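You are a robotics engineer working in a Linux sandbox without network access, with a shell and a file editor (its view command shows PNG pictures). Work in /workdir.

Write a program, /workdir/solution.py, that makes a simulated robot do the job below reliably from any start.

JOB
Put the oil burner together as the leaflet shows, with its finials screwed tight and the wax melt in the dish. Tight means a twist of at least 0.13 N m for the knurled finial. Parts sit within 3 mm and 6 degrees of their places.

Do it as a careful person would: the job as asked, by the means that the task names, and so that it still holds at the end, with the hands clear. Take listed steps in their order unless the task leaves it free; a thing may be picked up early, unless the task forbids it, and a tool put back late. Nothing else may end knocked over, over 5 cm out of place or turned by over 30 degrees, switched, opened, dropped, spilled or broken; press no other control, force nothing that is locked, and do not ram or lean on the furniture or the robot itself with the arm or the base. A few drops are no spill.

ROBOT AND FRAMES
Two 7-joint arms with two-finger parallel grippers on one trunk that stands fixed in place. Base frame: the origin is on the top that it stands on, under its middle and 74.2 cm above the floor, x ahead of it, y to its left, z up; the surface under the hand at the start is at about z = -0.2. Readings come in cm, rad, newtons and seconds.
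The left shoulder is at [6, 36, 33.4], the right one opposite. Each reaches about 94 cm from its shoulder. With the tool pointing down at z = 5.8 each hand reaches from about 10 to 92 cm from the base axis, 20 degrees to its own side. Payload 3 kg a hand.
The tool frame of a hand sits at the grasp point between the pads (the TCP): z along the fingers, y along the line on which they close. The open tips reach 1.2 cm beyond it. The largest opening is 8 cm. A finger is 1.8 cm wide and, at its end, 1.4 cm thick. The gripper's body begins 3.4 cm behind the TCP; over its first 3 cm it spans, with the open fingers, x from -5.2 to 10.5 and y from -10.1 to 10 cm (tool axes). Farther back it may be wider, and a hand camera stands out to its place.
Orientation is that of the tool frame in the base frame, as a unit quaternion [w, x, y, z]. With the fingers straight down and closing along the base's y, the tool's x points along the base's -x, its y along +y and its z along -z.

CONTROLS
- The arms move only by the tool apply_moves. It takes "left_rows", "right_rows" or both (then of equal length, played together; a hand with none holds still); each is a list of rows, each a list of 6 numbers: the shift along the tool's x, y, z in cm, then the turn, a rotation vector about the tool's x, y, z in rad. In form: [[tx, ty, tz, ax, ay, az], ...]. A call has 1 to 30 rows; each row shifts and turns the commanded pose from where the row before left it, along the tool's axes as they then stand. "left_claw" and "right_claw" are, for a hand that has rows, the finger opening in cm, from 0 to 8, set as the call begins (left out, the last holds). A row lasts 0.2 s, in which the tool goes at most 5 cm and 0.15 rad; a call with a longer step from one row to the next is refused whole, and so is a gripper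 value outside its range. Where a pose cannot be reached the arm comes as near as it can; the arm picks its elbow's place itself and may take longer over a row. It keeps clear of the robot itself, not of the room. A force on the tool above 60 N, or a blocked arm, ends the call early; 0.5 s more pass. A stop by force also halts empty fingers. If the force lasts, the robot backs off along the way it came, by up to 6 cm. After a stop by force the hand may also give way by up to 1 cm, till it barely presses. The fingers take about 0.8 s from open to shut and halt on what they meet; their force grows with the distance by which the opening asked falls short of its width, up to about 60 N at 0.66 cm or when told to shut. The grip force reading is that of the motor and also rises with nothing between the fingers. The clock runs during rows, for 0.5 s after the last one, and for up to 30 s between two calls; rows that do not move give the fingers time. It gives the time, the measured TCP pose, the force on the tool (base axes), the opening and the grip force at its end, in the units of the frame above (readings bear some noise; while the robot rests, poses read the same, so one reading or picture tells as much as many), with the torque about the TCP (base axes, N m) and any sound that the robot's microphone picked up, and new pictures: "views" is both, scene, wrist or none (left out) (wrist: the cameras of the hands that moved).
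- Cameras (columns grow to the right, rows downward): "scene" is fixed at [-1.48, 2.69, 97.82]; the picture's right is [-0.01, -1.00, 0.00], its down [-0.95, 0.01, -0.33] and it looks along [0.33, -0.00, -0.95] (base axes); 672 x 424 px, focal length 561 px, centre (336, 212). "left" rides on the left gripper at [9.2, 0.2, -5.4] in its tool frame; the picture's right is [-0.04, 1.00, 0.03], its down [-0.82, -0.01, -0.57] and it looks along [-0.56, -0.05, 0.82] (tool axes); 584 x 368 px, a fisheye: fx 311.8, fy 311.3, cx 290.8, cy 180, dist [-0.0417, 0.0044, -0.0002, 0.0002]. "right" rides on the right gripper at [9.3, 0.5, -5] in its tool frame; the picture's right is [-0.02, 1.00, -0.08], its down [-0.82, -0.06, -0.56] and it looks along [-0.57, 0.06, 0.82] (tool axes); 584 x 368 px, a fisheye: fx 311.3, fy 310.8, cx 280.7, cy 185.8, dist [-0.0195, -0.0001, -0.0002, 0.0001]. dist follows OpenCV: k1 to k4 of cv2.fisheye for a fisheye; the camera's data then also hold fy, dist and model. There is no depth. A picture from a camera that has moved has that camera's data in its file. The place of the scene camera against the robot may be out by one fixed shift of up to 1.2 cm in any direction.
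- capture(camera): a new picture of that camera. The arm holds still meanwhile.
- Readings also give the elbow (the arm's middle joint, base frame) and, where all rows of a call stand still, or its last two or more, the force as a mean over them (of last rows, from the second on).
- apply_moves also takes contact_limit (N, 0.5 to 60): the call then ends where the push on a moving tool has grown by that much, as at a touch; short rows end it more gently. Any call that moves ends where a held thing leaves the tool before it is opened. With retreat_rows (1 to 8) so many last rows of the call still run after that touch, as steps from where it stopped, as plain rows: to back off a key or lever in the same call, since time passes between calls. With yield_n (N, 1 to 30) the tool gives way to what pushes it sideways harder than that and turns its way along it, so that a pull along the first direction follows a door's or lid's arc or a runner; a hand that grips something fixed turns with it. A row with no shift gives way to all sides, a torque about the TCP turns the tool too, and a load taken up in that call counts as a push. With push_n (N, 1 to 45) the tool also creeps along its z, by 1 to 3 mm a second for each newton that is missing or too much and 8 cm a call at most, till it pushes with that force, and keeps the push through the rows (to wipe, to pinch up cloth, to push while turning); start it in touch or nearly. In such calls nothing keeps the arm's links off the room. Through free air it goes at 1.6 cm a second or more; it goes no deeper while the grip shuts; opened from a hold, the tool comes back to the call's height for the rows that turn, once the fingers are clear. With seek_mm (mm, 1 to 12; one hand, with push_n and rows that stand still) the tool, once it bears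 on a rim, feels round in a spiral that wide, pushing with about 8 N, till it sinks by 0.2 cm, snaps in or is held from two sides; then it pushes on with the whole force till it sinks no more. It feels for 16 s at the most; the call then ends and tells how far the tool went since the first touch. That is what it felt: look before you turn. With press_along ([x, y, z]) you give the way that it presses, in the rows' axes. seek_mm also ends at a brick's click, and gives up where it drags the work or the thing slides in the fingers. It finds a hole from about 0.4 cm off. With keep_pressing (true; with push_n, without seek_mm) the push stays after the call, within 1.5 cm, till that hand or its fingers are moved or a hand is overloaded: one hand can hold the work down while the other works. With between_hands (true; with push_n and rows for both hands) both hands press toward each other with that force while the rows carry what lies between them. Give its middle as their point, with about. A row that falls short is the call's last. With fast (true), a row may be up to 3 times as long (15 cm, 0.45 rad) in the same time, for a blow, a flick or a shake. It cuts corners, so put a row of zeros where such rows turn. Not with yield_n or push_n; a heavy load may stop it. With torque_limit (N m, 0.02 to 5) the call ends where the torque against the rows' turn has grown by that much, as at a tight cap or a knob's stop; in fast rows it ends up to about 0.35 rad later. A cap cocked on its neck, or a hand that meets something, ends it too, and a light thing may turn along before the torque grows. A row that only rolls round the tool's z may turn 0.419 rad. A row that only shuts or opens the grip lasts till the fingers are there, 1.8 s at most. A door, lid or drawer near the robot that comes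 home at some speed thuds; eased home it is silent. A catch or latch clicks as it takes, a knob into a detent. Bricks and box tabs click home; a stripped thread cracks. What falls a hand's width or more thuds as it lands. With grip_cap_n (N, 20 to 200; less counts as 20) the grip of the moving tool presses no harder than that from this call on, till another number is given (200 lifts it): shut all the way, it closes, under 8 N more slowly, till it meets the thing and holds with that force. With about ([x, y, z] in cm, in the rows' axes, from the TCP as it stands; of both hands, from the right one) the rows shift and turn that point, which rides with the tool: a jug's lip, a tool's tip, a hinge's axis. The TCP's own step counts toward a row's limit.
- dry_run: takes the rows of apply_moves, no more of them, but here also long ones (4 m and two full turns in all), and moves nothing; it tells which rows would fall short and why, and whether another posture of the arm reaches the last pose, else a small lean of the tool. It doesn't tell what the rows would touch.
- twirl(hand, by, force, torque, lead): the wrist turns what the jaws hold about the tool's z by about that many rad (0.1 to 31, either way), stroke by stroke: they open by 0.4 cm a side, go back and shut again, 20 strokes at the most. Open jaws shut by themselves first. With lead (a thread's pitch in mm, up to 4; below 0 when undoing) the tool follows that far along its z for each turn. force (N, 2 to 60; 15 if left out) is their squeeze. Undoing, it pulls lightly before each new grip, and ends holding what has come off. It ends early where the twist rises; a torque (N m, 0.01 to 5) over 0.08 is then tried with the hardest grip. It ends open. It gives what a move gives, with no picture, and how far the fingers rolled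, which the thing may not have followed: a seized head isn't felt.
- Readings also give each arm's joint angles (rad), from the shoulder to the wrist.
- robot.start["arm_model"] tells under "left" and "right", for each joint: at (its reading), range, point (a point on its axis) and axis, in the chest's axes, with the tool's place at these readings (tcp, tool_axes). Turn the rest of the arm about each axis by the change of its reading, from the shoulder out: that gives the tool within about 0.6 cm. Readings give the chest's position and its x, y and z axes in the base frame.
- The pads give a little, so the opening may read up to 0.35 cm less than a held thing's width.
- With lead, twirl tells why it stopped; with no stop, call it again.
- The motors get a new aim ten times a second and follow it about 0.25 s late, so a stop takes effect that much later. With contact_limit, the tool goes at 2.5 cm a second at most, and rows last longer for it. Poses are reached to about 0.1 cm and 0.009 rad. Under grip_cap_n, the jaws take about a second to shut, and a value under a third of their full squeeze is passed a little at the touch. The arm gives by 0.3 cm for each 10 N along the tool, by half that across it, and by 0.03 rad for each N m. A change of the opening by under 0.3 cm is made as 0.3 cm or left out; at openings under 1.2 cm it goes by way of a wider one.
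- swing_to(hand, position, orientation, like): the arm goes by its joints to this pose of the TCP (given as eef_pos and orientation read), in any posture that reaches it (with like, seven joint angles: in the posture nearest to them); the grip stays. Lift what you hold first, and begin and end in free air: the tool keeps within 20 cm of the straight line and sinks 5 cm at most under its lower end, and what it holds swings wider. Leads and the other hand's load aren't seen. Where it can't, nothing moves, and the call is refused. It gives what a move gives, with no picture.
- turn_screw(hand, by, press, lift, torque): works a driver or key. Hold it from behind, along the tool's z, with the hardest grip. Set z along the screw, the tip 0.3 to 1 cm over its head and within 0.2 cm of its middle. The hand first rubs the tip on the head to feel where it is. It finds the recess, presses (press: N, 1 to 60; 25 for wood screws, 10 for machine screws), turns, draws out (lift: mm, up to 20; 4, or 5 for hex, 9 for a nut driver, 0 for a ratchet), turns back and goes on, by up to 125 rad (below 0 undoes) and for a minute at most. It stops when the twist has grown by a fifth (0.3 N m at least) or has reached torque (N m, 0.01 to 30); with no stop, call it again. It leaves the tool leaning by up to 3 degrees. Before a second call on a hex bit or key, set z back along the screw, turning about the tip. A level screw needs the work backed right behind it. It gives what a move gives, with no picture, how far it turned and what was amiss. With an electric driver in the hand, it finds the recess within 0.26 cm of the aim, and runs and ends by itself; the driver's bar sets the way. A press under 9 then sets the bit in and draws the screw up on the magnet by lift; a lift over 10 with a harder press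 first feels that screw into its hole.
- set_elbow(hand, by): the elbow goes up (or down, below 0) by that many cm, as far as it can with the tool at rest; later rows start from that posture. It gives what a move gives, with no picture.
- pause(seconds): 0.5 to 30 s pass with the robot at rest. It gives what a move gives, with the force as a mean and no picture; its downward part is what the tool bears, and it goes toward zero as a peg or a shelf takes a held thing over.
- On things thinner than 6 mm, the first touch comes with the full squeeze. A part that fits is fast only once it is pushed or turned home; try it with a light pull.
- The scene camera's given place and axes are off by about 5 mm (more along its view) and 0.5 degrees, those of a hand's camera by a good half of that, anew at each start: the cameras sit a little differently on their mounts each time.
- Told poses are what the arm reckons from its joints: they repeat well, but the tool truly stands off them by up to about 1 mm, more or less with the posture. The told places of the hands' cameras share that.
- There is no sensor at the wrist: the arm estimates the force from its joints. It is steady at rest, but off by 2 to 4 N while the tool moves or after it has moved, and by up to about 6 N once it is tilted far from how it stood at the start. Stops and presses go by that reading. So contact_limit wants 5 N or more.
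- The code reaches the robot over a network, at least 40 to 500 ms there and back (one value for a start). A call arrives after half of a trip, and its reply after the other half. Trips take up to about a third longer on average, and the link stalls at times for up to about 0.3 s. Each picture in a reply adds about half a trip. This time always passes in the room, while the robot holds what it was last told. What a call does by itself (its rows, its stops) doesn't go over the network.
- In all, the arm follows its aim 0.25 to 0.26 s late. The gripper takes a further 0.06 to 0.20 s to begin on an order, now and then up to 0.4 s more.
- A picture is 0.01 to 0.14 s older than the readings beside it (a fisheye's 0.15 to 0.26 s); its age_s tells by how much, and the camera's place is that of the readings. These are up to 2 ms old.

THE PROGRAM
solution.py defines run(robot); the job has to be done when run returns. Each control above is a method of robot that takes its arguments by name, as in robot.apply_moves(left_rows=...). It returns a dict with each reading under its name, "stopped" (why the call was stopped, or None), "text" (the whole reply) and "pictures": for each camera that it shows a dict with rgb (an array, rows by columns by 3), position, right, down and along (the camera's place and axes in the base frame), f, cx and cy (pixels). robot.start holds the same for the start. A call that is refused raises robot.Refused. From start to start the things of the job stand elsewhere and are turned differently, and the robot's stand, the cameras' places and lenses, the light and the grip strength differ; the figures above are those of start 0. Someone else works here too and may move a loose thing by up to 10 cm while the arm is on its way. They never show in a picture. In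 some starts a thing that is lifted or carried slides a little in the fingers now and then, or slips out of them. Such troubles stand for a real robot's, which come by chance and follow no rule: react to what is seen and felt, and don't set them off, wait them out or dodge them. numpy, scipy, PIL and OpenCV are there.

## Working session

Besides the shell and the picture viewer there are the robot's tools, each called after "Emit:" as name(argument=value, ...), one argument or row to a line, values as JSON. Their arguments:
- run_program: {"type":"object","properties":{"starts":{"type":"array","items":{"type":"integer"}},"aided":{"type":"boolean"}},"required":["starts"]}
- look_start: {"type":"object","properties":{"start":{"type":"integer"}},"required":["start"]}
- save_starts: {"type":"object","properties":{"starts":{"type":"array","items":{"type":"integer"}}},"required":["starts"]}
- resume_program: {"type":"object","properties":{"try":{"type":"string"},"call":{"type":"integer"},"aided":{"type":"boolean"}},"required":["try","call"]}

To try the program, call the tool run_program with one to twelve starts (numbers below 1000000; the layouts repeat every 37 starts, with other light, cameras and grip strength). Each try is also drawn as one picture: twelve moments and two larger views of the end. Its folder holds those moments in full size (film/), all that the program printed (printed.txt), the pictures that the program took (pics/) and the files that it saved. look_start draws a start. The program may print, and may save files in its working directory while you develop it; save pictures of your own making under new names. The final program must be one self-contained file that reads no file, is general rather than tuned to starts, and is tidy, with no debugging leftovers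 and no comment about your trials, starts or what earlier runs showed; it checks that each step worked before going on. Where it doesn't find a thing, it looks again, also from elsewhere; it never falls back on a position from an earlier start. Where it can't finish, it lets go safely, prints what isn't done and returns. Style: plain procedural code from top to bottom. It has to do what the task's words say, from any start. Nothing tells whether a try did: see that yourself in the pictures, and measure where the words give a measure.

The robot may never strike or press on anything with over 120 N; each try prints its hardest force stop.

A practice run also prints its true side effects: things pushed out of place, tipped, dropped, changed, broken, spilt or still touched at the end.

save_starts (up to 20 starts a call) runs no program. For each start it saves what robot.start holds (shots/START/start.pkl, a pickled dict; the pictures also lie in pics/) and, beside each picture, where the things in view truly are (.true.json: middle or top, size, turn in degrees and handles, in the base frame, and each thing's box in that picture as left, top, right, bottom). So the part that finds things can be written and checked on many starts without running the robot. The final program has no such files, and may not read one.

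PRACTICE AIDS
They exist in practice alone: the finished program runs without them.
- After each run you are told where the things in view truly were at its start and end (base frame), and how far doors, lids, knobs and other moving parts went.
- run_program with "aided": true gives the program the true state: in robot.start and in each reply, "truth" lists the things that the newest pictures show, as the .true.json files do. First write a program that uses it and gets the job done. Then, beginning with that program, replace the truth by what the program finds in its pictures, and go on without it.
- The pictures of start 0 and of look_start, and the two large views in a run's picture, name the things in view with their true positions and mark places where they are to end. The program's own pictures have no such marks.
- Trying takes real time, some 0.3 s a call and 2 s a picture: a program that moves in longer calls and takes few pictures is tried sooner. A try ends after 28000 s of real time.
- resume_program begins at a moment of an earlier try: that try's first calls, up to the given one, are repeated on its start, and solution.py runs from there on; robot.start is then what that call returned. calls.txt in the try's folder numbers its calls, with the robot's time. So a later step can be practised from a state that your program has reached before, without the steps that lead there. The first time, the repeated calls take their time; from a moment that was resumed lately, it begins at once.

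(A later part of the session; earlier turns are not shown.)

```bash
cd /workdir && cat src/a_head* src/b_geom* src/c_view*
```

```text
"""Put the oil burner together with the right arm and its hand camera.

Lengths are in cm and, unless a name says otherwise, in the base frame.
A part's own frame sits in the middle of its foot, with z along its axis.
"""
from types import SimpleNamespace as Record

import cv2
import numpy as np
from scipy import ndimage
from scipy.optimize import least_squares
from scipy.spatial.transform import Rotation

X, Y, Z = np.eye(3)

# Nominal sizes; the common scale of the kit is measured on its base.
BOARD_HALF, BOARD_THICK, BOARD_AHEAD = np.array([12.5, 29.8]), 0.85, 3.37
PLATE_HALF, PLATE_THICK = 6.0, 1.5
GALLERY_RADIUS, GALLERY_HEIGHT, GALLERY_WIRE = 2.77, 0.35, 0.2
ROD_CIRCLE, ROD_RADIUS, ROD_HEIGHT = 4.53, 0.27, 8.56
LUG_RADIUS, HOLE_RADIUS, RAIL_HEIGHT = 1.06, 0.385, 1.0
LEAFLET_HALF, LEAFLET_HEIGHT, LEAFLET_LEAN, LEAFLET_PLAN = 21.0, 26.5, np.radians(27), -12.7

# The hand in the tool frame: palm, back block, camera, camera stalk and flange.
PAD_TIP, WRIST_BEHIND = 1.2, 21.0
HAND_BODY = [[(-1.85, -10.1, -10), (1.85, 10.1, -3.4)], [(-5.3, -1.8, -10), (-1.8, 1.8, -5.6)],
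             [(7, -2.4, -11), (10.8, 2.6, -6)], [(0, -1.6, -12), (9, 1.6, -9.2)], [(-5, -5, -17), (5, 5, -10)]]
BOX_POINTS = np.array([(x, y, z) for x in (-1, 1) for y in (-1, 0, 1) for z in (-1, 1)])
GRIP_FORCE = 25
HOVER = 6.5

# A part's body is a cylinder of this radius from low to high; top and bore are the radii of its upper rim.
# The pads take it at the height hold. Its colour lies about hue, from the saturation vivid on.
FIELDS = "radius top bore low high height hold hue vivid count".split()
KINDS = {name: Record(**dict(zip(FIELDS, values))) for name, values in {
    "cup":       (2.10, 2.09, 1.89, 0.95, 1.70, 1.70, 1.40, -70, 0.50, 1),
    "tea light": (1.78, 1.77, 0.00, 0.00, 1.60, 1.60, 1.50, 14, 0.22, 1),
    "shield":    (2.53, 2.53, 2.27, 0.00, 5.30, 5.30, 4.10, None, 0.20, 1),
    "column":    (0.74, 0.77, 0.32, 0.00, 7.20, 7.20, 5.70, -42, 0.30, 3),
    "ring":      (3.62, 3.62, 2.38, 0.00, 0.40, 0.40, 0.05, -72, 0.45, 1),
    "finial":    (0.98, 0.88, 0.00, 0.00, 1.20, 2.13, 0.90, -70, 0.55, 3),
    "dish":      (2.78, 2.77, 2.47, 0.85, 2.03, 2.03, 1.60, 172, 0.25, 1),
    "melt":      (1.51, 1.39, 0.00, 0.00, 1.77, 1.77, 1.55, 61, 0.35, 1),
}.items()}

# Pitches of the hand, in degrees, with which each part can be set on its seat. Between the rods the hand
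# has to lean a little toward the camera's side.
PITCHES = {"cup": [-10], "tea light": [-10], "shield": [-10], "column": [-20, -10, 0, 10, 20], "ring": [0],
           "finial": [-20, -10, 0, 10, 20], "dish": [-10, 0], "melt": [-10, 0, 10]}

# The leaflet's steps: the part, its rod (None in the middle), and the heights over the plate at which its
# foot first meets something and at which it is home.
STEPS = ([("cup", None, 0.55, 0.0), ("tea light", None, 1.7, 1.1), ("shield", None, 2.7, 0.0)]
         + [("column", rod, ROD_HEIGHT, 0.0) for rod in range(3)] + [("ring", None, ROD_HEIGHT, 7.2)]
         + [("finial", rod, ROD_HEIGHT, 7.6) for rod in range(3)]
         + [("dish", None, 7.6, 6.95), ("melt", None, 9.0, 8.1)])
THREAD, LEAD = 0.5, 0.1  # how far a finial runs down its rod, in all and in one turn
TIGHT = 0.27  # N m, with a margin over what the job asks for

SURE = 0.42  # the rating from which a sighting counts
TABLE_AREA = (3, -56), (60, 50)
LEFT_PARK = (35.0, 62.0, 48.0)
SURVEYS = [[(47, -10, 0), (47, -38, 0), (27, -38, 0), (27, -10, 0), (27, 20, 0), (47, 20, 0)],
           [(38, 22, 20), (22, 4, 40), (26, -20, 40), (36, -42, -30), (46, -26, -20), (42, 4, -20)]]


class Setback(Exception):
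    """A step went wrong and has to be taken up afresh."""


# ---------------------------------------------------------------- geometry

def unit(v):
    return v / np.maximum(np.linalg.norm(v, axis=-1, keepdims=True), 1e-9)


def flat(v):
    """Horizontal length."""
    return np.hypot(v[..., 0], v[..., 1])


def turn(vector):
    return Rotation.from_rotvec(vector).as_matrix()


def turn_of(matrix):
    return Rotation.from_matrix(matrix).as_rotvec()


def spin(axis, angle):
    return turn(np.multiply.outer(angle, axis))


def heading(angle):
    return np.stack([np.cos(angle), np.sin(angle), np.zeros_like(angle)], -1)


def around(count):
    return heading(np.arange(count) * 2 * np.pi / count)


def grid(*axes):
    return np.stack(np.meshgrid(*axes, indexing="ij"), -1).astype(float)


def down(yaw, pitch=0.0):
    """Tool axes with the fingers down; a positive pitch (degrees) raises the camera."""
    return spin(Z, np.radians(yaw)) @ np.diag([-1.0, 1.0, -1.0]) @ spin(Y, np.radians(pitch))


def yaw_of(R):
    """The yaw of tool axes in degrees, counted so that it does not wrap within the wrist's range."""
    return (np.degrees(np.arctan2(-R[0, 1], R[1, 1])) + 100) % 360 - 100


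def tilt(axes):
    """Degrees by which the z axis leans."""
    return np.degrees(np.arccos(np.clip(axes[2, 2], -1, 1)))


def changed(record, **fields):
    return Record(**{**vars(record), **fields})


def to_world(thing, points):
    return thing.p + thing.scale * np.asarray(points) @ thing.R.T


def to_local(thing, points):
    return (points - thing.p) @ thing.R / thing.scale


# ---------------------------------------------------------------- pictures

def make_view(picture, p, R, gap):
    """A picture with the pose of the tool, and the camera's told place on the tool."""
    rgb = picture["rgb"].astype(np.float32)
    light = np.log(cv2.GaussianBlur(rgb, (0, 0), 0.8) + 6)
    axes = np.array([picture["right"], picture["down"], picture["along"]], float)
    return Record(tone=np.sqrt(rgb), tint=light[..., [0, 2]] - light[..., [1]], p=p, R=R, gap=gap,
                  told_eye=(np.array(picture["position"]) - p) @ R, told_axes=axes @ R,
                  focal=np.array([picture["f"], picture["fy"]]), dist=picture["dist"],
                  centre=np.array([picture["cx"], picture["cy"]]))


def aimed(view, mount):
    """The view with its camera put right by the mount's shift and turn."""
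    return changed(view, eye=view.p + view.R @ (view.told_eye + mount[:3]),
                   axes=view.told_axes @ turn(mount[3:]).T @ view.R.T)


def masked(view):
    """The view with a mask of the pixels that the hand and the lens rim leave open."""
    clear = np.ones(view.tone.shape[:2], np.float32)
    for side in (-1, 1):
        for profile in ([(0, 1.2), (1.5, 1.2), (1.5, -0.6), (0, -0.6)],
                        [(0.8, -0.6), (1.5, 0), (2.7, -2.2), (2.7, -4), (1, -4)]):
            corners = np.array([(x, side * (view.gap / 2 + y), z) for y, z in profile for x in (-1, 1)])
            hull = cv2.convexHull(pixels(view, view.p + corners @ view.R.T).astype(np.int32))
            cv2.fillConvexPoly(clear, hull, 0)
    rows, columns = np.indices(clear.shape)
    clear[np.hypot(columns - view.centre[0], rows - view.centre[1]) > 1.02 * view.focal[0]] = 0
    return changed(view, clear=cv2.erode(clear, np.ones((9, 9)), borderValue=0))


def pixels(view, points):
    v = (points - view.eye) @ view.axes.T
    radius = np.maximum(flat(v), 1e-9)
    angle = np.arctan2(radius, v[..., 2])
    bent = angle * np.polyval(np.r_[view.dist[::-1], 1], np.minimum(angle, 1.3) ** 2)
    return view.centre + view.focal * v[..., :2] * (bent / radius)[..., None]


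def sample(image, spots):
    """The image's values at these pixel positions, zero outside it."""
    count = spots.size // 2
    table = np.zeros((count // 1024 + 1, 1024, 2), np.float32)
    table.reshape(-1, 2)[:count] = spots.reshape(-1, 2)
    values = cv2.remap(image, table, None, cv2.INTER_LINEAR)
    return values.reshape(table.size // 2, -1)[:count].reshape(spots.shape[:-1] + image.shape[2:])


def mean_over_views(views, images, points):
    """The mean of what the views show at these points, and how many of them see each."""
    total, count = 0.0, 0.0
    for view, image in zip(views, images):
        spots = pixels(view, points)
        seen = sample(view.clear, spots)
        total, count = total + (sample(image, spots).T * seen.T).T, count + seen
    return (total.T / np.maximum(count, 1).T).T, count


def median_tint(views, points):
    tints = []
    for view in views:
        spots = pixels(view, points)
        tints.append(sample(view.tint, spots)[sample(view.clear, spots) > 0.5])
    return np.median(np.concatenate(tints), axis=0)
```

```bash
cd /workdir && cat src/d_fit* src/e_find*
```

```text
# ---------------------------------------------------------------- fitting outlines

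def circle(centre, radius, spokes):
    """Edge points, each a row of its place and its direction."""
    return np.hstack([centre + radius * spokes, np.cross(Z, spokes)])


def flanks(centre, radius, heights, eye):
    """The two edges of an upright cylinder as seen from the eye."""
    toward = eye - centre
    half = np.arccos(min(radius / flat(toward), 1))
    sides = heading(np.arctan2(toward[1], toward[0]) + np.array([half, -half]))
    return np.array([np.r_[centre + radius * side + h * Z, way * Z]
                     for side, way in zip(sides, (1, -1)) for h in heights])


def base_outline(base, eye):
    edges = [[np.r_[PLATE_HALF * side + t * np.cross(Z, side), np.cross(Z, side)]
              for side in around(4) for t in np.linspace(-3.2, 3.2, 14)]]
    if base.bare:
        wire = circle(GALLERY_HEIGHT * Z, GALLERY_RADIUS, around(40))
        across = np.hstack([GALLERY_WIRE * unit(np.cross(wire[:, 3:], wire[:, :3] - eye)), np.zeros((40, 3))])
        edges += [wire + across, wire - across]
        edges += [flanks(ROD_CIRCLE * spoke, ROD_RADIUS, np.linspace(0.5, 8.2, 16), eye) for spoke in around(3)]
    return np.vstack(edges)


def rim(centre, radius, thickness, spokes, eye, hole=False):
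    """The edge of a flat piece: the lower one where its wall shows, else the upper one."""
    edges = circle(centre, radius, spokes)
    shows = (((eye - edges[:, :3]) * spokes).sum(1) > 0) != hole
    edges[:, 2] += thickness * ~shows
    edges[:, 3:] *= -1 if hole else 1
    return edges


def ring_outline(ring, eye):
    edges = [rim(0, ring.bore, ring.height, around(36), eye, hole=True)]
    for angle in np.radians([0, 120, 240]):
        lug = ROD_CIRCLE * heading(angle)
        edges += [rim(0, ring.radius, ring.height, heading(angle + np.linspace(0.35, 1.75, 12)), eye),
                  rim(lug, LUG_RADIUS, ring.height, heading(angle + np.linspace(-2, 2, 12)), eye),
                  rim(lug, HOLE_RADIUS, ring.height, around(6), eye, hole=True)]
    return np.vstack(edges)


def round_outline(part, eye):
    spokes = around(int(16 + 10 * part.radius))
    near = spokes @ eye > part.radius
    glass = part.name == "shield"
    edges = [circle(part.low * Z, part.radius, spokes[near | (eye[2] < part.low) | glass])]
    if near.any():
        heights = np.arange(part.low + 0.15, part.high - 0.1, 0.3)
        edges.append(flanks(np.zeros(3), part.radius, heights, eye))
    if part.name == "finial":
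        middle = (part.height - part.top) * Z
        sight = unit(eye - middle)
        side = unit(np.cross(sight, Z + 1e-6 * X))
        outward = spokes @ [side, np.cross(sight, side), sight]
        dome = np.hstack([middle + part.top * outward, np.cross(sight, outward)])
        edges.append(dome[outward[:, 2] > 0])
    else:
        edges.append(circle(part.high * Z, part.top, spokes[near | (eye[2] > part.high) | glass]))
        if part.bore and eye[2] > part.high:
            edges.append(circle(part.high * Z, part.bore, spokes[::2]))
    return np.vstack(edges)


def make_part(name, p, R, scale):
    return changed(KINDS[name], name=name, p=p, R=R, scale=scale,
                   outline=ring_outline if name == "ring" else round_outline)


def trace(view, thing):
    """The thing's edge points in its own frame, their pixels, and the normals there."""
    edges = thing.outline(thing, to_local(thing, view.eye))
    spots = pixels(view, to_world(thing, edges[:, :3]))
    along = unit(pixels(view, to_world(thing, edges[:, :3] + 0.01 * edges[:, 3:])) - spots)
    return edges[:, :3], spots, along[:, ::-1] * [-1, 1]


def strips(spots, normals, steps):
    """For each spot a strip of pixels, four wide, at these steps along its normal."""
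    return (spots[:, None, None] + steps[:, None, None] * normals[:, None, None]
            + np.arange(-1.5, 2)[:, None] * (normals[:, ::-1] * [-1, 1])[:, None, None])


def nearest_edges(view, spots, normals, reach):
    """How far along its normal each spot lies from a sharp edge, and the weight of that edge."""
    steps = np.arange(-reach - 1, reach + 1.01, 0.25)
    profiles = sample(view.tone, strips(spots, normals, steps)).mean(2)
    slope = 4 * np.linalg.norm(ndimage.gaussian_filter1d(profiles, 2.5, axis=1, order=1), axis=2)
    before, here, after = slope[:, :-2], slope[:, 1:-1], slope[:, 2:]
    merit = (here >= before) * (here > after) * np.sqrt(here) * np.exp(-0.85 * (steps[1:-1] / reach) ** 2)
    best = np.arange(len(spots)), merit.argmax(1)
    between = (before - after)[best] / (2 * (before - 2 * here + after)[best] - 1e-9)
    weight = np.minimum(here[best] / 0.4, 1) * (merit[best] > 0) * sample(view.clear, spots)
    return steps[1:-1][best[1]] + 0.25 * np.clip(between, -1, 1), weight


def nudged(thing, by):
    return changed(thing, p=thing.p + by[:3], R=turn(by[3:6]) @ thing.R, scale=thing.scale + by[6])


def fit_edges(views, thing, spread, reaches, mount=None):
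    """Draw the thing's outline onto the edges in the views.

    spread says how free its shift, turn and scale are, then the camera's mount if one is given.
    Gives the thing and the mount.
    """
    spread = np.array(spread, float)
    free = np.flatnonzero(spread)

    def state(values):
        by = np.zeros(13)
        by[free] = values * spread[free]
        if mount is None:
            return nudged(thing, by), None, views
        return nudged(thing, by), mount + by[7:], [aimed(view, mount + by[7:]) for view in views]

    def across(values, traces):
        moved, _, seen_from = state(values)
        return np.concatenate([((pixels(view, to_world(moved, points)) - spots) * normals).sum(1)
                               for view, (points, spots, normals) in zip(seen_from, traces)])

    values = np.zeros(len(free))
    for reach in reaches:
        moved, _, seen_from = state(values)
        traces = [trace(view, moved) for view in seen_from]
        offset, weight = np.hstack([nearest_edges(view, spots, normals, reach)
                                    for view, (_, spots, normals) in zip(views, traces)])
        slopes = np.stack([across(values + 0.001 * axis, traces) / 0.001 for axis in np.eye(len(free))], 1)
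        step = np.zeros(len(free))
        for tolerance in np.geomspace(reach / 2, max(0.4, reach / 6), 6):
            trust = weight ** 2 / (1 + ((offset - slopes @ step) / tolerance) ** 2) / 4
            step = np.linalg.solve(slopes.T * trust @ slopes + np.eye(len(free)), slopes.T @ (trust * offset) - values)
        values = values + step
    return state(values)[:2]


def edge_share(views, thing):
    """The share of the thing's visible outline that lies along edges, however faint."""
    hits, seen = 0.0, 1e-9
    for view in views:
        _, spots, normals = trace(view, thing)
        offset, _ = nearest_edges(view, spots, normals, 3)
        patches = sample(view.tone, strips(spots + offset[:, None] * normals, normals, np.arange(-1.5, 2)))
        across, along = [((patches.mean(axis).transpose(0, 2, 1) @ [-1, -1, 1, 1]) ** 2).sum(1) for axis in (2, 1)]
        clear = sample(view.clear, spots)
        hits += (clear * np.exp(-0.3 * offset ** 2) * (across - along) / (across + along + 0.2)).sum()
        seen += clear.sum()
    return hits / seen


# ---------------------------------------------------------------- board and base

def find_board(views, white):
    """A first guess of the burner's base from the green board that it sits on, or None."""
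    points = grid(np.arange(5, 60, 0.4), np.arange(-55, 58, 0.4), 0.4)[:, :, 0]
    greens = [(((view.tint - white).sum(2) < -0.15) & (view.tint[..., 0] - white[0] < -0.07)).astype(np.float32)
              for view in views]
    green = ndimage.gaussian_filter(mean_over_views(views, greens, points)[0], 2)
    window = grid(np.arange(-85, 86), np.arange(-85, 86)) * 0.4
    best, base = 0.5, None
    for R in spin(Z, np.radians(np.arange(-25, 25.1, 0.5))):
        shape = (np.abs(window @ R[:2, :2]) < BOARD_HALF - 0.5).all(2)
        cover = cv2.filter2D(green, -1, shape / shape.sum(), borderType=cv2.BORDER_CONSTANT)
        if cover.max() > best:
            best, middle = cover.max(), points.reshape(-1, 3)[cover.argmax()]
            base = Record(p=middle + R @ [-BOARD_AHEAD, 0, PLATE_THICK], R=R, scale=1.0,
                          outline=base_outline, bare=True)
    return base


def calibrate(views, base):
    """Fit the bare base and the camera's true mount together, starting from the brass gallery."""
    shifts = grid(np.arange(-2.5, 2.5, 0.1), np.arange(-2.5, 2.5, 0.1), GALLERY_HEIGHT).reshape(-1, 3)
    sightings = []
    for view in views:
        spots = [pixels(view, base.p + shifts[:, None] + (GALLERY_RADIUS + out) * around(24)) for out in (0, -0.7, 0.7)]
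        on, inside, outside = [sample(view.tint[..., 0] - view.tint[..., 1], ring) for ring in spots]
        score = (np.clip(on - np.maximum(inside, outside), -0.3, 0.3) * sample(view.clear, spots[0])).mean(1)
        if score.max() > 0.1:
            sightings.append((view, pixels(view, base.p + shifts[score.argmax()])))

    def misses(values):
        centre = base.p + values[:3] + GALLERY_HEIGHT * Z
        return np.concatenate([pixels(aimed(view, values[3:]), centre) - spot for view, spot in sightings]
                              + [values / np.repeat([2, 0.4, 0.01], 3)])

    values = least_squares(misses, np.zeros(9), loss="soft_l1").x
    spread = [0.5, 0.5, 0.5, 0, 0, 0.03, 0.03] + [0.3] * 3 + [0.01] * 3
    return fit_edges(views, changed(base, p=base.p + values[:3]), spread, (6, 5, 4, 3, 2, 2), values[3:])


# ---------------------------------------------------------------- finding parts

def floor_height(job, points, margin=0.0):
    """The height of the table, the board or the base's plate under these points."""
    local = to_local(job.base, points)[..., :2]
    off_board = (np.abs(local - [BOARD_AHEAD, 0]) > BOARD_HALF + margin).any(-1)
    off_plate = (np.abs(local) > PLATE_HALF + margin).any(-1)
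    return job.base.p[2] - job.base.scale * (PLATE_THICK * off_plate + BOARD_THICK * off_board)


def on_floor(job, points):
    return points * [1, 1, 0] + floor_height(job, points)[..., None] * Z


def middle_of(part):
    return to_world(part, part.height / 2 * Z)


def coloured(job, view, name):
    """The view with a map of how much each pixel looks like this kind of part."""
    kind, tint = KINDS[name], view.tint - job.white
    if kind.hue is None:
        # The glass only warms what lies behind it; across the board's green, table and board read alike.
        warmth = tint @ unit(job.green[::-1] * [-1, 1]) / kind.vivid
        colour = np.clip(warmth, -1, 2.5)
    else:
        off = np.abs((np.degrees(np.arctan2(tint[..., 1], tint[..., 0])) - kind.hue + 180) % 360 - 180)
        colour = np.clip(2 * flat(tint) / kind.vivid - 1, 0, 1) * np.clip((32 - off) / 14, 0, 1)
    colour = colour.astype(np.float32)
    tone = np.dstack([view.tone, 2 * colour]) if kind.hue is None else view.tone
    return changed(view, colour=colour, tone=tone)


def outside_by(part, points):
    """Roughly how far these points lie outside the part's material."""
    local = to_local(part, points)
    sideways = flat(local) - part.radius
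    if part.name == "ring":
        lugs = flat(local[..., None, :] - ROD_CIRCLE * around(3)).min(-1) - LUG_RADIUS
        sideways = np.minimum(np.maximum(sideways, part.bore - flat(local)), lugs)
    return np.maximum(sideways, np.abs(local[..., 2] - part.height / 2) - part.height / 2)


def resting_poses(name, scale, fallen):
    """The ways in which such a part may rest on a floor, with its middle over the origin."""
    kind = KINDS[name]
    if name == "ring":
        foot = (0 if fallen else RAIL_HEIGHT) * Z
        return [make_part(name, foot, R, scale) for R in spin(Z, np.radians(np.arange(0, 120, 10)))]
    if fallen and kind.height > 4:
        return [make_part(name, kind.radius * Z - kind.height / 2 * R[:, 2], R, scale)
                for R in turn(around(24)[:12] * np.pi / 2)]
    return [make_part(name, np.zeros(3), np.eye(3), scale)]


def colour_guesses(job, views, name, corner, far_corner, count, fallen=False):
    """The poses in this area that best match the part's colour, the best first."""
    cell = 0.3
    points = on_floor(job, grid(*[np.arange(a - 7, b + 7, cell) for a, b in zip(corner[:2], far_corner)], 0)[:, :, 0])
    window = grid(np.arange(-23, 24) * cell, np.arange(-23, 24) * cell, 0)[:, :, 0]
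    maps = [view.colour for view in views]
    if name == "shield":
        maps = [np.clip(colour, -0.5, 1) * (cv2.dilate(colour, np.ones((5, 5))) < 2.3) for colour in maps]
    poses, slices, scores = resting_poses(name, job.base.scale, fallen), {}, []
    for pose in poses:
        shares = (0.2, 0.5, 0.8) if pose.height > 4 else (0.55,) if name in ("finial", "melt") else (0.9,)
        heights = {round(to_world(pose, share * pose.height * Z)[2], 2) for share in shares}
        score = 0.0
        for height in heights:
            if height not in slices:
                colour, seen = mean_over_views(views, maps, points + height * Z)
                slices[height] = colour * np.minimum(seen / min(len(views), 2), 1)
            distance = outside_by(pose, window + height * Z)
            inside, halo = distance < 0, (distance > 0.4) & (distance < 1.2)
            if name == "shield":
                inside &= distance > -0.6
            sides = [halo & (window @ side > 0) for side in around(4)]
            score = score + np.array([cv2.filter2D(slices[height], -1, inside / inside.sum() - side / side.sum())
                                      for side in sides])
        scores.append(score.min(0) / len(heights))
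    best, which = np.max(scores, 0), np.argmax(scores, 0)
    peaks = 23 + np.argwhere(((best == ndimage.maximum_filter(best, 9)) & (best > 0.06))[23:-23, 23:-23])
    peaks = sorted(map(tuple, peaks), key=lambda at: -best[at])[:count]
    return [changed(poses[which[at]], p=poses[which[at]].p + points[at]) for at in peaks]


def snap_to_colour(views, part, reach):
    """The part shifted to where its colour best fills its silhouette, with that contrast."""
    span = np.linspace(-reach, reach, 2 * int(reach / 0.15) + 1)
    shifts = grid(span, span, 0).reshape(-1, 3)
    total, seen = np.zeros(len(shifts)), 5.0
    for view in views:
        points, spots, normals = trace(view, part)
        beyond = ((spots - spots[:, None]) * normals[:, None]).sum(2)
        way = 1.0 * (beyond.max(1) < 0.7) - (beyond.min(1) > -0.7)
        outward = 2.5 * (way[:, None] * normals)[way != 0]
        spots = pixels(view, to_world(part, points[way != 0]) + shifts[:, None])
        contrast = np.tanh((sample(view.colour, spots - outward) - sample(view.colour, spots + outward)) / 0.4)
        clear = sample(view.clear, spots)
        total, seen = total + (contrast * clear).sum(1), seen + clear.sum(1)
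    score = total / seen
    return changed(part, p=part.p + shifts[score.argmax()], colour=score.max())


def best_views(views, point, count):
    """The nearest views that show this point."""
    showing = [view for view in views if sample(view.clear, pixels(view, point[None]))[0] > 0.5]
    return sorted(showing, key=lambda view: np.linalg.norm(view.eye - point))[:count]


def turned_about_middle(part, vector):
    middle = middle_of(part)
    return changed(part, p=middle + turn(vector) @ (part.p - middle), R=turn(vector) @ part.R)


def rated(views, part):
    part = changed(snap_to_colour(views, part, 0), edges=edge_share(views, part))
    return changed(part, rating=(part.colour + 2 * part.edges) / 3)


def may_rest(job, part):
    """Whether the part could stay like this: it lies, or there is a step for it to lean on."""
    under = middle_of(part) + (part.radius + 0.5) * around(12)
    on_cleats = np.abs(to_local(job.base, under)[:, :2]).max(1).min() < PLATE_HALF + 1.5
    return tilt(part.R) > 70 or part.name == "ring" or on_cleats or np.ptp(floor_height(job, under)) > 0.1


def refine(job, views, guess, thorough):
    """The part's pose by its edges: as guessed if that fits, else leaning or fallen."""
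    views = best_views(views, middle_of(guess), 4)
    guess = changed(guess, rest=changed(guess, rest=None))
    is_ring = guess.name == "ring"
    level, _ = fit_edges(views, guess, [0.3, 0.3, 0.3 * is_ring, 0, 0, 0.2, 0], (5, 3, 2, 2))
    fits = [rated(views, level)]
    leans = [np.zeros(3)]
    if thorough:
        leans += list(around(6) * min(0.4, 1.2 / guess.height))
        if guess.name in ("finial", "melt"):
            leans += [axis * angle for axis in around(8) for angle in (1.0, 1.6, 2.1)]
    for lean in leans:
        free = snap_to_colour(views, turned_about_middle(level, lean), 0.45)
        free, _ = fit_edges(views, free, [0.5] * 3 + [0.25] * 3 + [0], (7, 5, 3, 2, 2))
        if np.linalg.norm(free.p - level.p) > 0.25 or tilt(level.R.T @ free.R) > 8:
            fits.append(rated(views, free))
    return max(fits, key=lambda fit: fit.rating - (0 if fit is fits[0] else 0.05 if may_rest(job, fit) else 0.22))


def search(job, views, name, corner, far_corner, fallen=False):
    """What looks like this kind of part in this area, the best first."""
    wanted = KINDS[name].count
    guesses = colour_guesses(job, views, name, corner, far_corner, 25 if name == "shield" else wanted + 6, fallen)
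    guesses = [snap_to_colour(best_views(views, middle_of(guess), 5), guess, 1.2) for guess in guesses]
    guesses = sorted(guesses, key=lambda guess: -guess.colour)[:wanted + 3]
    found = [refine(job, views, guess, False) for guess in guesses if guess.colour > 0.2]
    return sorted(found, key=lambda part: -part.rating)
```

```bash
cd /workdir && cat src/f_room* src/g_arm* src/h_move*
```

```text
# ---------------------------------------------------------------- what is in the way

def find_leaflet(job, views):
    """The leaflet's face as a pose: the leaning plane behind the board on which the views agree."""
    greys = [np.log(view.tone.mean(2) + 1) for view in views]
    prints = [np.clip((cv2.GaussianBlur(grey, (0, 0), 2.5) - cv2.GaussianBlur(grey, (0, 0), 8)) / 0.05, -1, 1)
              * view.clear for view, grey in zip(views, greys)]
    face = grid(0, np.arange(-32, 32.1, 0.8), np.arange(1, 18, 0.8))[0]
    width = int(2 * LEAFLET_HALF / 0.8)
    planes = []
    for swivel, behind in grid(np.radians(np.arange(-9, 9.1, 1.5)), np.arange(0.1, 12, 0.3)).reshape(-1, 2):
        R = job.base.R @ spin(Z, swivel) @ spin(Y, LEAFLET_LEAN)
        foot = on_floor(job, to_world(job.base, (BOARD_AHEAD + BOARD_HALF[0] + behind) * X))
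        seen = np.array([sample(image, pixels(view, foot + face @ R.T)) for view, image in zip(views, prints)])
        agreement = (seen.sum(0) ** 2 - 1.3 * (seen ** 2).sum(0)).sum(1)
        score = ndimage.gaussian_filter1d(np.convolve(agreement, np.ones(width), "same"), 3)
        planes.append(Record(p=foot + face[score.argmax(), 0, 1] * R[:, 1], R=R, scale=1.0, score=score.max()))
    leaflet = max(planes, key=lambda plane: plane.score)
    # The edges of the dark plan in its lowest row tell how far to the side it stands.
    shifts = np.outer(np.arange(-4, 4, 0.2), Y)
    bands = grid(0, LEAFLET_PLAN + np.array([-4, -3, 3, 4]), np.arange(2, 7, 0.5))
    light = mean_over_views(views, greys, to_world(leaflet, shifts[:, None, None] + bands))[0].mean(2)
    return changed(leaflet, p=to_world(leaflet, shifts[np.argmax(light @ [1, -1, -1, 1])]))


def open_ground(job, view):
    """The pixels that show bare table or board: smooth, of their colours, and joined to the board's surround."""
    tint = cv2.GaussianBlur(view.tint, (0, 0), 1.5) - job.white
    greenness = np.clip(tint @ job.green / (job.green @ job.green), 0, 1)
    grey = cv2.GaussianBlur(view.tone.mean(2), (0, 0), 1)
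    smooth = np.hypot(*np.gradient(grey)) < 0.13
    plain = ndimage.binary_erosion(smooth & (flat(tint - greenness[..., None] * job.green) < 0.17), iterations=2)
    labels, _ = ndimage.label(plain)
    seeds = on_floor(job, to_world(job.base, grid(np.arange(-16, 18), np.arange(-36, 37), 0).reshape(-1, 3)))
    spots = np.round(pixels(view, seeds))
    columns, rows = spots[sample(view.clear, spots) > 0.5].astype(int).T
    ground = (np.bincount(labels[rows, columns], minlength=labels.max() + 1) > 8)[labels] & plain
    return ndimage.binary_dilation(ground, iterations=4).astype(np.float32)


def find_clutter(job, views):
    """The cells over the table in which no view sees through to bare ground, and which of them are filled."""
    ground = on_floor(job, grid(np.arange(9, 70, 1.5), np.arange(-66, 62, 1.5), 0))
    cells = ground + np.arange(0, 30, 1.5)[:, None] * Z
    share, seen = mean_over_views(views, [open_ground(job, view) for view in views], cells)
    filled = np.logical_and.accumulate((share < 0.15) & (seen > 0.5), axis=2)
    filled = ndimage.binary_opening(filled, np.ones((2, 2, 2)))
    off_board = np.abs(to_local(job.base, ground)[..., :2] - [BOARD_AHEAD, 0]) > BOARD_HALF + 3
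    filled &= off_board.any(-1) & ((ground[..., 0] > 18) | (np.abs(ground[..., 1]) > 47))
    local = to_local(job.leaflet, ground)
    return cells, filled & ((np.abs(local[..., 1]) > LEAFLET_HALF + 3) | (local[..., 0] < -8))


def balls(centres, radius):
    centres = np.reshape(centres, (-1, 3))
    return np.c_[centres, np.full(len(centres), radius)]


def clutter_balls(cells, filled, parts):
    """A generous skin round whatever stands on the table besides the parts and what they hide."""
    by_parts = np.min([flat(cells - middle_of(part)) - part.radius for part in parts], axis=0, initial=np.inf)
    labels, count = ndimage.label(filled & (by_parts > 2))
    stands_alone = np.bincount(labels[(by_parts > 7) | (cells[..., 2] > 7)], minlength=count + 1) > 0
    filled = stands_alone[labels] & (labels > 0)
    filled = filled | (filled[..., :1] & (cells[..., 2] < 10))
    filled = ndimage.binary_dilation(filled) & (cells[..., 2] < 29)
    return balls(cells[filled & ~ndimage.binary_erosion(filled, border_value=1)], 1.2)


def leaflet_balls(leaflet):
    length = LEAFLET_HEIGHT / np.cos(LEAFLET_LEAN)
    face = grid(1.75, np.linspace(-1, 1, 28) * (LEAFLET_HALF - 1.6), np.linspace(0, length - 1, 20))
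    edges = to_world(leaflet, grid(0.2, [-LEAFLET_HALF, LEAFLET_HALF], np.linspace(0, length, 50)))
    under_edges = np.linspace(edges * [1, 1, 0], edges, 12)[..., ::4, :]
    return np.vstack([balls(to_world(leaflet, face), 2), balls(edges, 0.45), balls(under_edges, 0.4)])


def robot_balls(job):
    """The camera post, the feet of both arms and the parked left arm."""
    _, _, joints, axes = forward(job.arms["left"], job.now["left_joint angles"])
    found = [balls([(0, 0, 0), (0, 0, 3.5)], 5.5), balls(grid(np.arange(-11.5, 7, 1.5), [-1.7, 0, 1.7], 10), 1.4),
             balls(grid(0, 0, np.arange(12, 70, 2)), 2.5),
             balls(joints[0, 1] + np.outer([-7, 0, 7], axes[0, 1]), 6),
             balls([np.linspace(joints[0, a], joints[0, a + 2], 8) for a in (1, 3)], 7)]
    for arm in job.arms.values():
        foot = arm.point[0] * [1, 1, 0]
        found += [balls(foot + grid(0, 0, np.arange(4, 30, 3)), 6.3), balls(foot, 7.5),
                  balls(foot + grid([-4, 0], [-6, 6], 1), 4)]
    return np.vstack(found)


def part_balls(part):
    spokes = around(int(6 + 6 * part.radius))
    heights = np.linspace(part.low, part.high, int(2.5 + part.high - part.low))
    points = [part.radius * spokes + height * Z for height in heights] + [[part.height * Z]]
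    if part.name == "ring":
        points += [ROD_CIRCLE * lug + LUG_RADIUS * around(8) + part.high * Z for lug in around(3)]
    return balls(to_world(part, np.vstack(points)), 0.0)


def obstacles(job, near, reach, but=None):
    """All that is known to be in the way near this point, as rows of centre and radius."""
    rods = ROD_CIRCLE * around(3)[:, None] + np.linspace(0, ROD_HEIGHT - 0.1, 18)[:, None] * Z
    found = np.vstack([job.room, balls(to_world(job.base, rods), ROD_RADIUS)]
                      + [part_balls(part) for part in job.loose + job.fitted if part is not but])
    return found[flat(found[:, :3] - near) - found[:, 3] < reach]


def hand_boxes(gap):
    """Lowest and highest corners, in the tool frame, of boxes round the hand; the two pads come first."""
    boxes = []
    for x, inner, outer, back, front in ((0.9, 0, 1.45, -0.55, PAD_TIP), (1, 0.9, 2.1, -1.5, -0.3),
                                         (1.05, 1.05, 2.65, -3.4, -1.5)):
        boxes += [[(-x, gap / 2 + inner, back), (x, gap / 2 + outer, front)],
                  [(-x, -gap / 2 - outer, back), (x, -gap / 2 - inner, front)]]
    return np.array(boxes + HAND_BODY)


def clearance(job, near, p, R, gap, held=None):
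    """The least distance of the hand, and of what it holds, from these balls and from the floor."""
    boxes = hand_boxes(gap)
    if held is not None:
        load = part_balls(changed(held, low=0.0))[:, :3]
        boxes = np.concatenate([boxes, [[load.min(0), load.max(0)]]])
    middles, halves = boxes.mean(1), (boxes[:, 1] - boxes[:, 0]) / 2
    near = near[np.linalg.norm(near[:, :3] - p + 7 * R[:, 2], axis=1) - near[:, 3] < 17]
    beyond = np.abs(((near[:, :3] - p) @ R)[:, None] - middles) - halves
    distance = np.linalg.norm(np.maximum(beyond, 0), axis=2) + np.minimum(beyond.max(2), 0) - near[:, 3:]
    corners = p + (middles[:, None] + halves[:, None] * BOX_POINTS) @ R.T
    above = (corners[..., 2] - floor_height(job, corners, 0.3)).min(1)
    fingers = above[:6].min() if above[:6].min() < 0 else np.inf
    return min(distance.min(initial=np.inf), above[6:].min(), fingers)


def arm_clearance(job, near, joints):
    """The least distance of the right wrist and forearm from these balls."""
    p, R, points, _ = forward(job.arms["right"], joints)
    centres = np.vstack([p - WRIST_BEHIND * R[..., 2], *np.linspace(points[:, 5], points[:, 3], 6)[:3]])
    near = near[(near[:, 2] > 8) & (flat(near[:, :3] - points[0, 0]) > 1)]
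    distance = np.linalg.norm(centres[:, None] - near[:, :3], axis=2) - near[:, 3]
    return min(distance.min(initial=np.inf), centres[:, 2].min() - 1) - 6.5


# ---------------------------------------------------------------- the arm's joints

def load_arm(start, hand):
    model, chest = start["arm_model"][hand], np.array(start["chest position"])
    return Record(at=np.array(model["at"]), range=np.array(model["range"]), axis=unit(np.array(model["axis"])),
                  point=np.array(model["point"]) + chest, tcp=np.array(model["tcp"]) + chest,
                  R=turn(turn_of(np.transpose(model["tool_axes"]))))


def forward(arm, joints):
    """For rows of joint angles: the tool's places and axes, and the joints' places and axes."""
    joints = np.atleast_2d(joints)
    R, shift = np.tile(np.eye(3), (len(joints), 1, 1)), np.zeros(3)
    points, axes = [], []
    for point, axis, angles in zip(arm.point, arm.axis, (joints - arm.at).T):
        points.append(R @ point + shift)
        axes.append(R @ axis)
        R = R @ spin(axis, angles)
        shift = points[-1] - R @ point
    return R @ arm.tcp + shift, R @ arm.R, np.stack(points, 1), np.stack(axes, 1)


def angle_about(axis, u, v):
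    return np.arctan2(np.cross(u, v) @ axis, (u * v).sum(-1) - (u @ axis) * (v @ axis))


def two_turns(first, second, u, v, branch):
    """The angles about two crossing axes that take u to v, and where such angles exist."""
    cosine, normal = first @ second, np.cross(first, second)
    a = (v @ first - cosine * (u @ second)) / (1 - cosine ** 2)
    b = (u @ second - cosine * (v @ first)) / (1 - cosine ** 2)
    rest = ((u * u).sum(-1) - a * a - b * b - 2 * a * b * cosine) / (normal @ normal)
    between = np.outer(a, first) + np.outer(b, second) + np.outer(branch * np.sqrt(np.abs(rest)), normal)
    return angle_about(first, between, v), angle_about(second, u, between), rest >= 0


def strain(joints):
    """How awkward a posture is: the elbow swung aside or folded tight, the wrist twisted or bent back."""
    _, q2, q3, q4, q5, q6, _ = np.transpose(joints)
    return (12 * (np.sin(q2) * np.sin(q3)) ** 2 + 0.2 * q3 ** 2 + 8 * np.maximum(q4 - 2.95, 0)
            + 0.3 * q5 ** 2 + 3 * np.maximum(0.2 - q6, 0))


def posture(arm, p, R):
    """Joint angles for this tool pose with the elbow up, the wrist in front and room in every joint, or None."""
    axis, (shoulder, elbow, wrist) = arm.axis, arm.point[[0, 3, 5]]
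    d7, branch1, branch5 = grid(np.linspace(*arm.range[6], 120) - arm.at[6], [1, -1], [1, -1]).reshape(-1, 3).T
    R7 = R @ arm.R.T
    R6 = R7 @ spin(axis[6], -d7)
    reach = p + R7 @ (arm.point[6] - arm.tcp) + R6 @ (wrist - arm.point[6]) - shoulder
    upper, lower = np.linalg.norm(shoulder - elbow), np.linalg.norm(wrist - elbow)
    cosine = (upper ** 2 + lower ** 2 - (reach ** 2).sum(1)) / (2 * upper * lower)
    d4 = angle_about(axis[3], wrist - elbow, shoulder - elbow) % (2 * np.pi) - np.arccos(np.clip(cosine, -1, 1))
    R4 = spin(axis[3], d4)
    d5, d6, wrist_ok = two_turns(axis[4], axis[5], -np.einsum("nji,nj->ni", R6, reach),
                                 (shoulder - elbow) @ R4 + elbow - wrist, branch5)
    R3 = R6 @ (R4 @ spin(axis[4], d5) @ spin(axis[5], d6)).transpose(0, 2, 1)
    d1, d2, shoulder_ok = two_turns(axis[0], axis[1], axis[2][None], R3 @ axis[2], branch1)
    d3 = angle_about(axis[2], axis[3], (spin(axis[0], d1) @ spin(axis[1], d2)).transpose(0, 2, 1) @ R3 @ axis[3])
    middle = arm.range.mean(1)
    joints = (np.stack([d1, d2, d3, d4, d5, d6, d7], 1) + arm.at - middle + np.pi) % (2 * np.pi) - np.pi + middle
    room = np.minimum(joints - arm.range[:, 0], arm.range[:, 1] - joints) - [0.2, 0.1, 1.1, 0.025, 1.4, 0.1, 0.25]
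    joints = joints[(np.abs(cosine) < 1) & wrist_ok & shoulder_ok & (room > 0).all(1)
                    & (reach[:, 0] > 3) & (strain(joints) < 4)]
    return joints[strain(joints).argmin()] if len(joints) else None


# ---------------------------------------------------------------- moving

def pose(job, hand="right"):
    w, x, y, z = job.now[hand + "_orientation"]
    return np.array(job.now[hand + "_eef_pos"], float), Rotation.from_quat([x, y, z, w]).as_matrix()


def noted(job, reply):
    job.now = {**job.now, **reply}
    return reply


def play(job, rows, hand="right", **options):
    """Run the rows; gives why they were stopped, or None."""
    for first in range(0, len(rows), 30):
        batch = np.array(rows[first:first + 30], float).tolist()
        stopped = noted(job, job.robot.apply_moves(**{hand + "_rows": batch}, **options))["stopped"]
        if job.held is not None and ("left the tool" in str(stopped) or not holds(job, job.held)):
            name, job.held = job.held.name, None
            raise Setback(f"the {name} slipped out of the fingers")
        if stopped:
            return stopped
    return None


def holds(job, part):
    return -0.6 < job.now["right_finger_gap"] - 2 * part.radius * part.scale < 0.3


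def set_gap(job, gap, force=GRIP_FORCE):
    play(job, [np.zeros(6)], right_claw=float(min(gap, 8)), grip_cap_n=force)


def rows_between(p, R, end_p, end_R, stride=4.5, swing=0.14):
    vector = turn_of(R.T @ end_R)
    count = int(max(np.linalg.norm(end_p - p) / stride, np.linalg.norm(vector) / swing)) + 1
    return [np.r_[(end_p - p) @ R @ turn(vector * i / count), vector] / count for i in range(count)]


def slide(job, p, R, stride=2.0, **options):
    """Move the tool along a straight line; gives why it was stopped, or None."""
    return play(job, rows_between(*pose(job), p, R, stride), **options)


def miss(job, p, R):
    """How far the tool is from this pose, a turn counted as it shows 5 cm from the grasp point."""
    now_p, now_R = pose(job)
    return max(np.linalg.norm(now_p - p), 5 * np.linalg.norm(turn_of(now_R.T @ R)))


def settle(job, p, R, stride=2.0, **options):
    """Go to a pose close by, as exactly as the joints allow."""
    for _ in range(5):
        if slide(job, p, R, stride, **options):
            raise Setback("the hand met something on its way")
        if miss(job, p, R) < 0.04:
            break
    if miss(job, p, R) > 0.2:
        raise Setback("the arm did not reach its pose")


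def sweep(arm, joints, end_joints):
    """Joint angles and tool poses, a row apart, on the straight way through joint space."""
    path = np.linspace(joints, end_joints, 200)
    places, axes = forward(arm, path)[:2]
    turns = np.linalg.norm(turn_of(axes[:-1].transpose(0, 2, 1) @ axes[1:]), axis=1)
    effort = np.cumsum(np.maximum(np.linalg.norm(np.diff(places, axis=0), axis=1) / 4, turns / 0.12))
    marks = np.linspace(0, effort[-1], int(effort[-1]) + 2)[1:-1]
    return [(path[i], places[i], axes[i]) for i in np.searchsorted(effort, marks) + 1]


def path_through(job, stops, hand="right"):
    """The way through these poses, or None if one of them is out of reach."""
    arm, joints, path = job.arms[hand], job.now[hand + "_joint angles"], []
    here_p, here_R = pose(job, hand)
    unrolled = posture(arm, here_p, here_R @ spin(Z, -joints[6]))
    if unrolled is not None:
        joints = np.r_[unrolled[:6], unrolled[6] + joints[6]]
    for p, R in stops:
        end_joints = posture(arm, p, R)
        if end_joints is None:
            return None
        path += sweep(arm, joints, end_joints) + [(end_joints, p, R)]
        joints = end_joints
    return path


def follow(job, path, hand="right"):
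    poses = [pose(job, hand)] + [(p, R) for _, p, R in path]
    if play(job, [row for a, b in zip(poses, poses[1:]) for row in rows_between(*a, *b)], hand):
        raise Setback("the arm was stopped on its way")


def raised(job, p, R, height):
    """The pose drawn back up to this height, and out from the shoulder to where the arm reaches it at ease."""
    arm = job.arms["right"]
    back = unit(Z - R[:, 2])
    p = p + back * max(height - p[2], 0) / back[2]
    for place in p + np.outer(range(0, 25, 3), unit((p - arm.point[0]) * [1, 1, 0])):
        joints = posture(arm, place, R)
        if joints is not None and joints[3] < 2.97:
            return place, R
    return p, R


def clear_path(job, p, R):
    """The lowest way to this pose that keeps clear of everything known."""
    here, gap = pose(job), job.now["right_finger_gap"]
    near = obstacles(job, (here[0] + p) / 2, flat(here[0] - p) / 2 + 35)
    ends = min(clearance(job, near, *here, gap, job.held), clearance(job, near, p, R, gap, job.held),
               arm_clearance(job, near, job.now["right_joint angles"]))
    best, most = None, min(0.5, ends - 0.5)
    for height in (0, 16, 21, 27, 35, 42):
        stops = [raised(job, *end, height) for end in (here, (p, R)) if end[0][2] < height - 1]
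        path = path_through(job, stops + [(p, R)])
        if path is None:
            continue
        room = min([clearance(job, near, *step[1:], gap, job.held) for step in path]
                   + [arm_clearance(job, near, [step[0] for step in path])])
        if room > most + (0 if best is None else 0.3):
            best, most = path, room
        if best is not None and most > min(2.5, ends - 0.3):
            break
    if best is None:
        raise Setback("there is no clear way for the arm")
    return best


def travel(job, p, R):
    path = clear_path(job, p, R)
    follow(job, path)
    elbows = forward(job.arms["right"], [path[-1][0], job.now["right_joint angles"]])[2][:, 3, 2]
    if elbows[0] > elbows[1] + 1.5:
        noted(job, job.robot.set_elbow(hand="right", by=float(elbows[0] - elbows[1])))
    if miss(job, p, R) > 0.8:
        x, y, z, w = Rotation.from_matrix(R).as_quat().tolist()
        noted(job, job.robot.swing_to(hand="right", position=p.tolist(), orientation=[w, x, y, z],
                                      like=path[-1][0].tolist()))
    if miss(job, p, R) > 0.8:
        raise Setback("the arm did not reach its pose")


def look(job):
    """A picture from the hand camera, taken at rest."""
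    play(job, [np.zeros(6)], views="wrist")
    view = make_view(job.now["pictures"]["right"], *pose(job), job.now["right_finger_gap"])
    return masked(aimed(view, job.mount))
```

```bash
cd /workdir && cat src/i_plan*
```

```text
# ---------------------------------------------------------------- choosing poses

def cheapest(job, choices, near, gap, wanted=1.5, least=0.15):
    """Of choices with a cost and poses, the best that the arm reaches with room round the hand, or None."""
    arm, best = job.arms["right"], None
    for choice in sorted(choices, key=lambda choice: choice.cost):
        if best is not None and choice.cost >= best.cost:
            break
        room = wanted
        for p, R in choice.poses:
            room = min(room, clearance(job, near, p, R, gap)) if room >= least else room
        if room < least or (best is not None and choice.cost + 3 * (wanted - room) ** 2 >= best.cost):
            continue
        postures = [posture(arm, *choice.poses[end]) for end in {0, len(choice.poses) - 1}]
        if any(joints is None for joints in postures) or np.ptp(postures, axis=0)[6] > 2:
            continue
        room = min(room, arm_clearance(job, near, postures))
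        cost = (choice.cost + 3 * (wanted - room) ** 2 + strain(postures).max()
                + 0.1 * np.abs(postures[0] - job.now["right_joint angles"]).max())
        if room >= least and (best is None or cost < best.cost):
            best = changed(choice, cost=cost, room=room)
    return best


def plan_look(job, target, sight, distance=17.0):
    """A free pose from which the camera sees the target about along this line of sight."""
    ray = unit(np.array([-0.53, 0, 0.85]))
    choices = []
    for yaw, pitch, back in grid(range(0, 360, 15), range(-20, 60, 10), (0, 4, 9, 16)).reshape(-1, 3):
        R = down(yaw, pitch)
        p = target - R @ (job.eye + (distance + back) * ray)
        choices.append(Record(poses=[(p, R)], cost=4 * np.linalg.norm(R @ ray - sight) + abs(pitch) / 60 + back / 8))
    best = cheapest(job, choices, obstacles(job, target, 45), job.now["right_finger_gap"], 2.5, 1.8)
    if best is None:
        raise Setback("there is no room to look")
    return best.poses[0]


def line_of_sight(yaw, slant):
    return heading(np.radians(yaw)) * np.sin(np.radians(slant)) - Z * np.cos(np.radians(slant))


def opening_for(part):
    return min(2 * part.radius * part.scale + (1.2 if part.radius < 1 else 1.6), 8)


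def grasp_pose(job, part, yaw, pitch):
    """The tool pose that has the pads on the part, with their tips clear of the floor, or None."""
    R = part.R @ down(yaw, pitch)
    touch = part.hold * Z
    if part.name == "ring":
        touch = touch + 0.2 * heading(np.radians(yaw)) * np.cos(3 * np.radians(yaw))
    p = to_world(part, touch) - R @ [np.clip(-0.57 * R[2, 0], -0.4, 0.4), 0, 0.7]
    tips = p + grid([-0.9, 0.9], np.outer([-1, 1], [part.radius, opening_for(part) / 2 + 1.45]).ravel(), PAD_TIP) @ R.T
    lift = max((floor_height(job, tips, 0.3) + 0.15 - tips[..., 2]).max(), 0)
    return (p + lift * Z, R) if lift < (0.7 if part.name == "ring" else 0.3) else None


def in_hand(part, p, R):
    """The part's pose in the frame of a tool at this pose."""
    return changed(part, p=(part.p - p) @ R, R=R.T @ part.R)


def plan_grasp(job, part, like=None, step=10):
    """The best grasp of the part, or None; it is direct if the part can go from it straight to its seat."""
    yaws = range(0, 360, 60 if part.name == "ring" else step)
    pitches = [0] if part.name == "ring" else range(-80, 101, step) if tilt(part.R) > 45 else range(-30, 51, step)
    choices = []
    for yaw, pitch in grid(yaws, pitches).reshape(-1, 2):
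        grasp = grasp_pose(job, part, yaw, pitch)
        if grasp is None or tilt(-grasp[1]) > 55:
            continue
        p, R = grasp
        direct = pitch in PITCHES[part.name] and tilt(part.R) < 5
        cost = 3 * (not direct) + (tilt(-R) / 35) ** 2 + (max(pitch / 45, -pitch / 30)) ** 2
        if like is not None:
            cost += 3 * np.linalg.norm(turn_of(like.T @ R))
        choices.append(Record(poses=[(p - back * R[:, 2], R) for back in (0, 2, 4, HOVER)], cost=cost, direct=direct))
    best = cheapest(job, choices, obstacles(job, part.p, 40, but=part), opening_for(part))
    return plan_grasp(job, part, like, 5) if best is None and step > 5 else best


def plan_release(job, seats, leans=(0,), like=None):
    """The best tool pose that has the held part on one of these seats, leaning by one of these degrees."""
    held = job.held
    if held.name != "ring":
        side = unit(np.cross(X, held.R[:, 2]))
        held = changed(held, R=np.c_[np.cross(side, held.R[:, 2]), side, held.R[:, 2]])
    choices = []
    for seat in seats:
        for yaw, lean in grid(range(0, 360, 120 if held.name == "ring" else 10), leans).reshape(-1, 2):
            R = seat.R @ spin(Z, np.radians(yaw)) @ spin(Y, np.radians(lean)) @ held.R.T
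            p = seat.p + held.radius * abs(np.sin(np.radians(lean))) * Z - R @ held.p
            cost = seat.cost + (lean / 8) ** 2 + (0 if like is None else 5 * np.linalg.norm(turn_of(like.T @ R)))
            if tilt(-R) < 65:
                choices.append(Record(poses=[(p, R), (p + 4 * Z, R)], cost=cost, seat=seat))
    near = obstacles(job, seats[0].p, 60)
    near = near[(near[:, 2] > seats[0].p[2] + held.hold - 0.65) | (flat(near[:, :3] - job.base.p) > 7)]
    best = cheapest(job, choices, near, 2 * held.radius * held.scale + 0.6, least=0.05)
    if best is None:
        raise Setback(f"there is no room to put the {held.name} down")
    return best


def free_spots(job, part):
    """Places on the board where this part can stand with room round it, the best first."""
    half = BOARD_HALF - part.radius - 2
    local = grid(BOARD_AHEAD + np.linspace(-half[0], half[0], 7), np.linspace(-half[1], half[1], 19), -PLATE_THICK)
    points = to_world(job.base, local[np.abs(local[..., :2]).max(-1) > PLATE_HALF + 3 + part.radius])
    near = obstacles(job, job.base.p, 45)
    near = near[near[:, 2] - near[:, 3] < 10]
    room = (flat(points[:, None] - near[:, :3]) - near[:, 3]).min(1) - part.radius
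    reach = flat(points - job.arms["right"].point[0])
    cost = 100 * (room < 2) + np.maximum(5 - room, 0) + 2 * np.maximum(36 - reach, 0) + np.abs(reach - 44) / 10
    return [Record(p=points[i], R=job.base.R, cost=cost[i]) for i in np.argsort(cost)[:6]]
```

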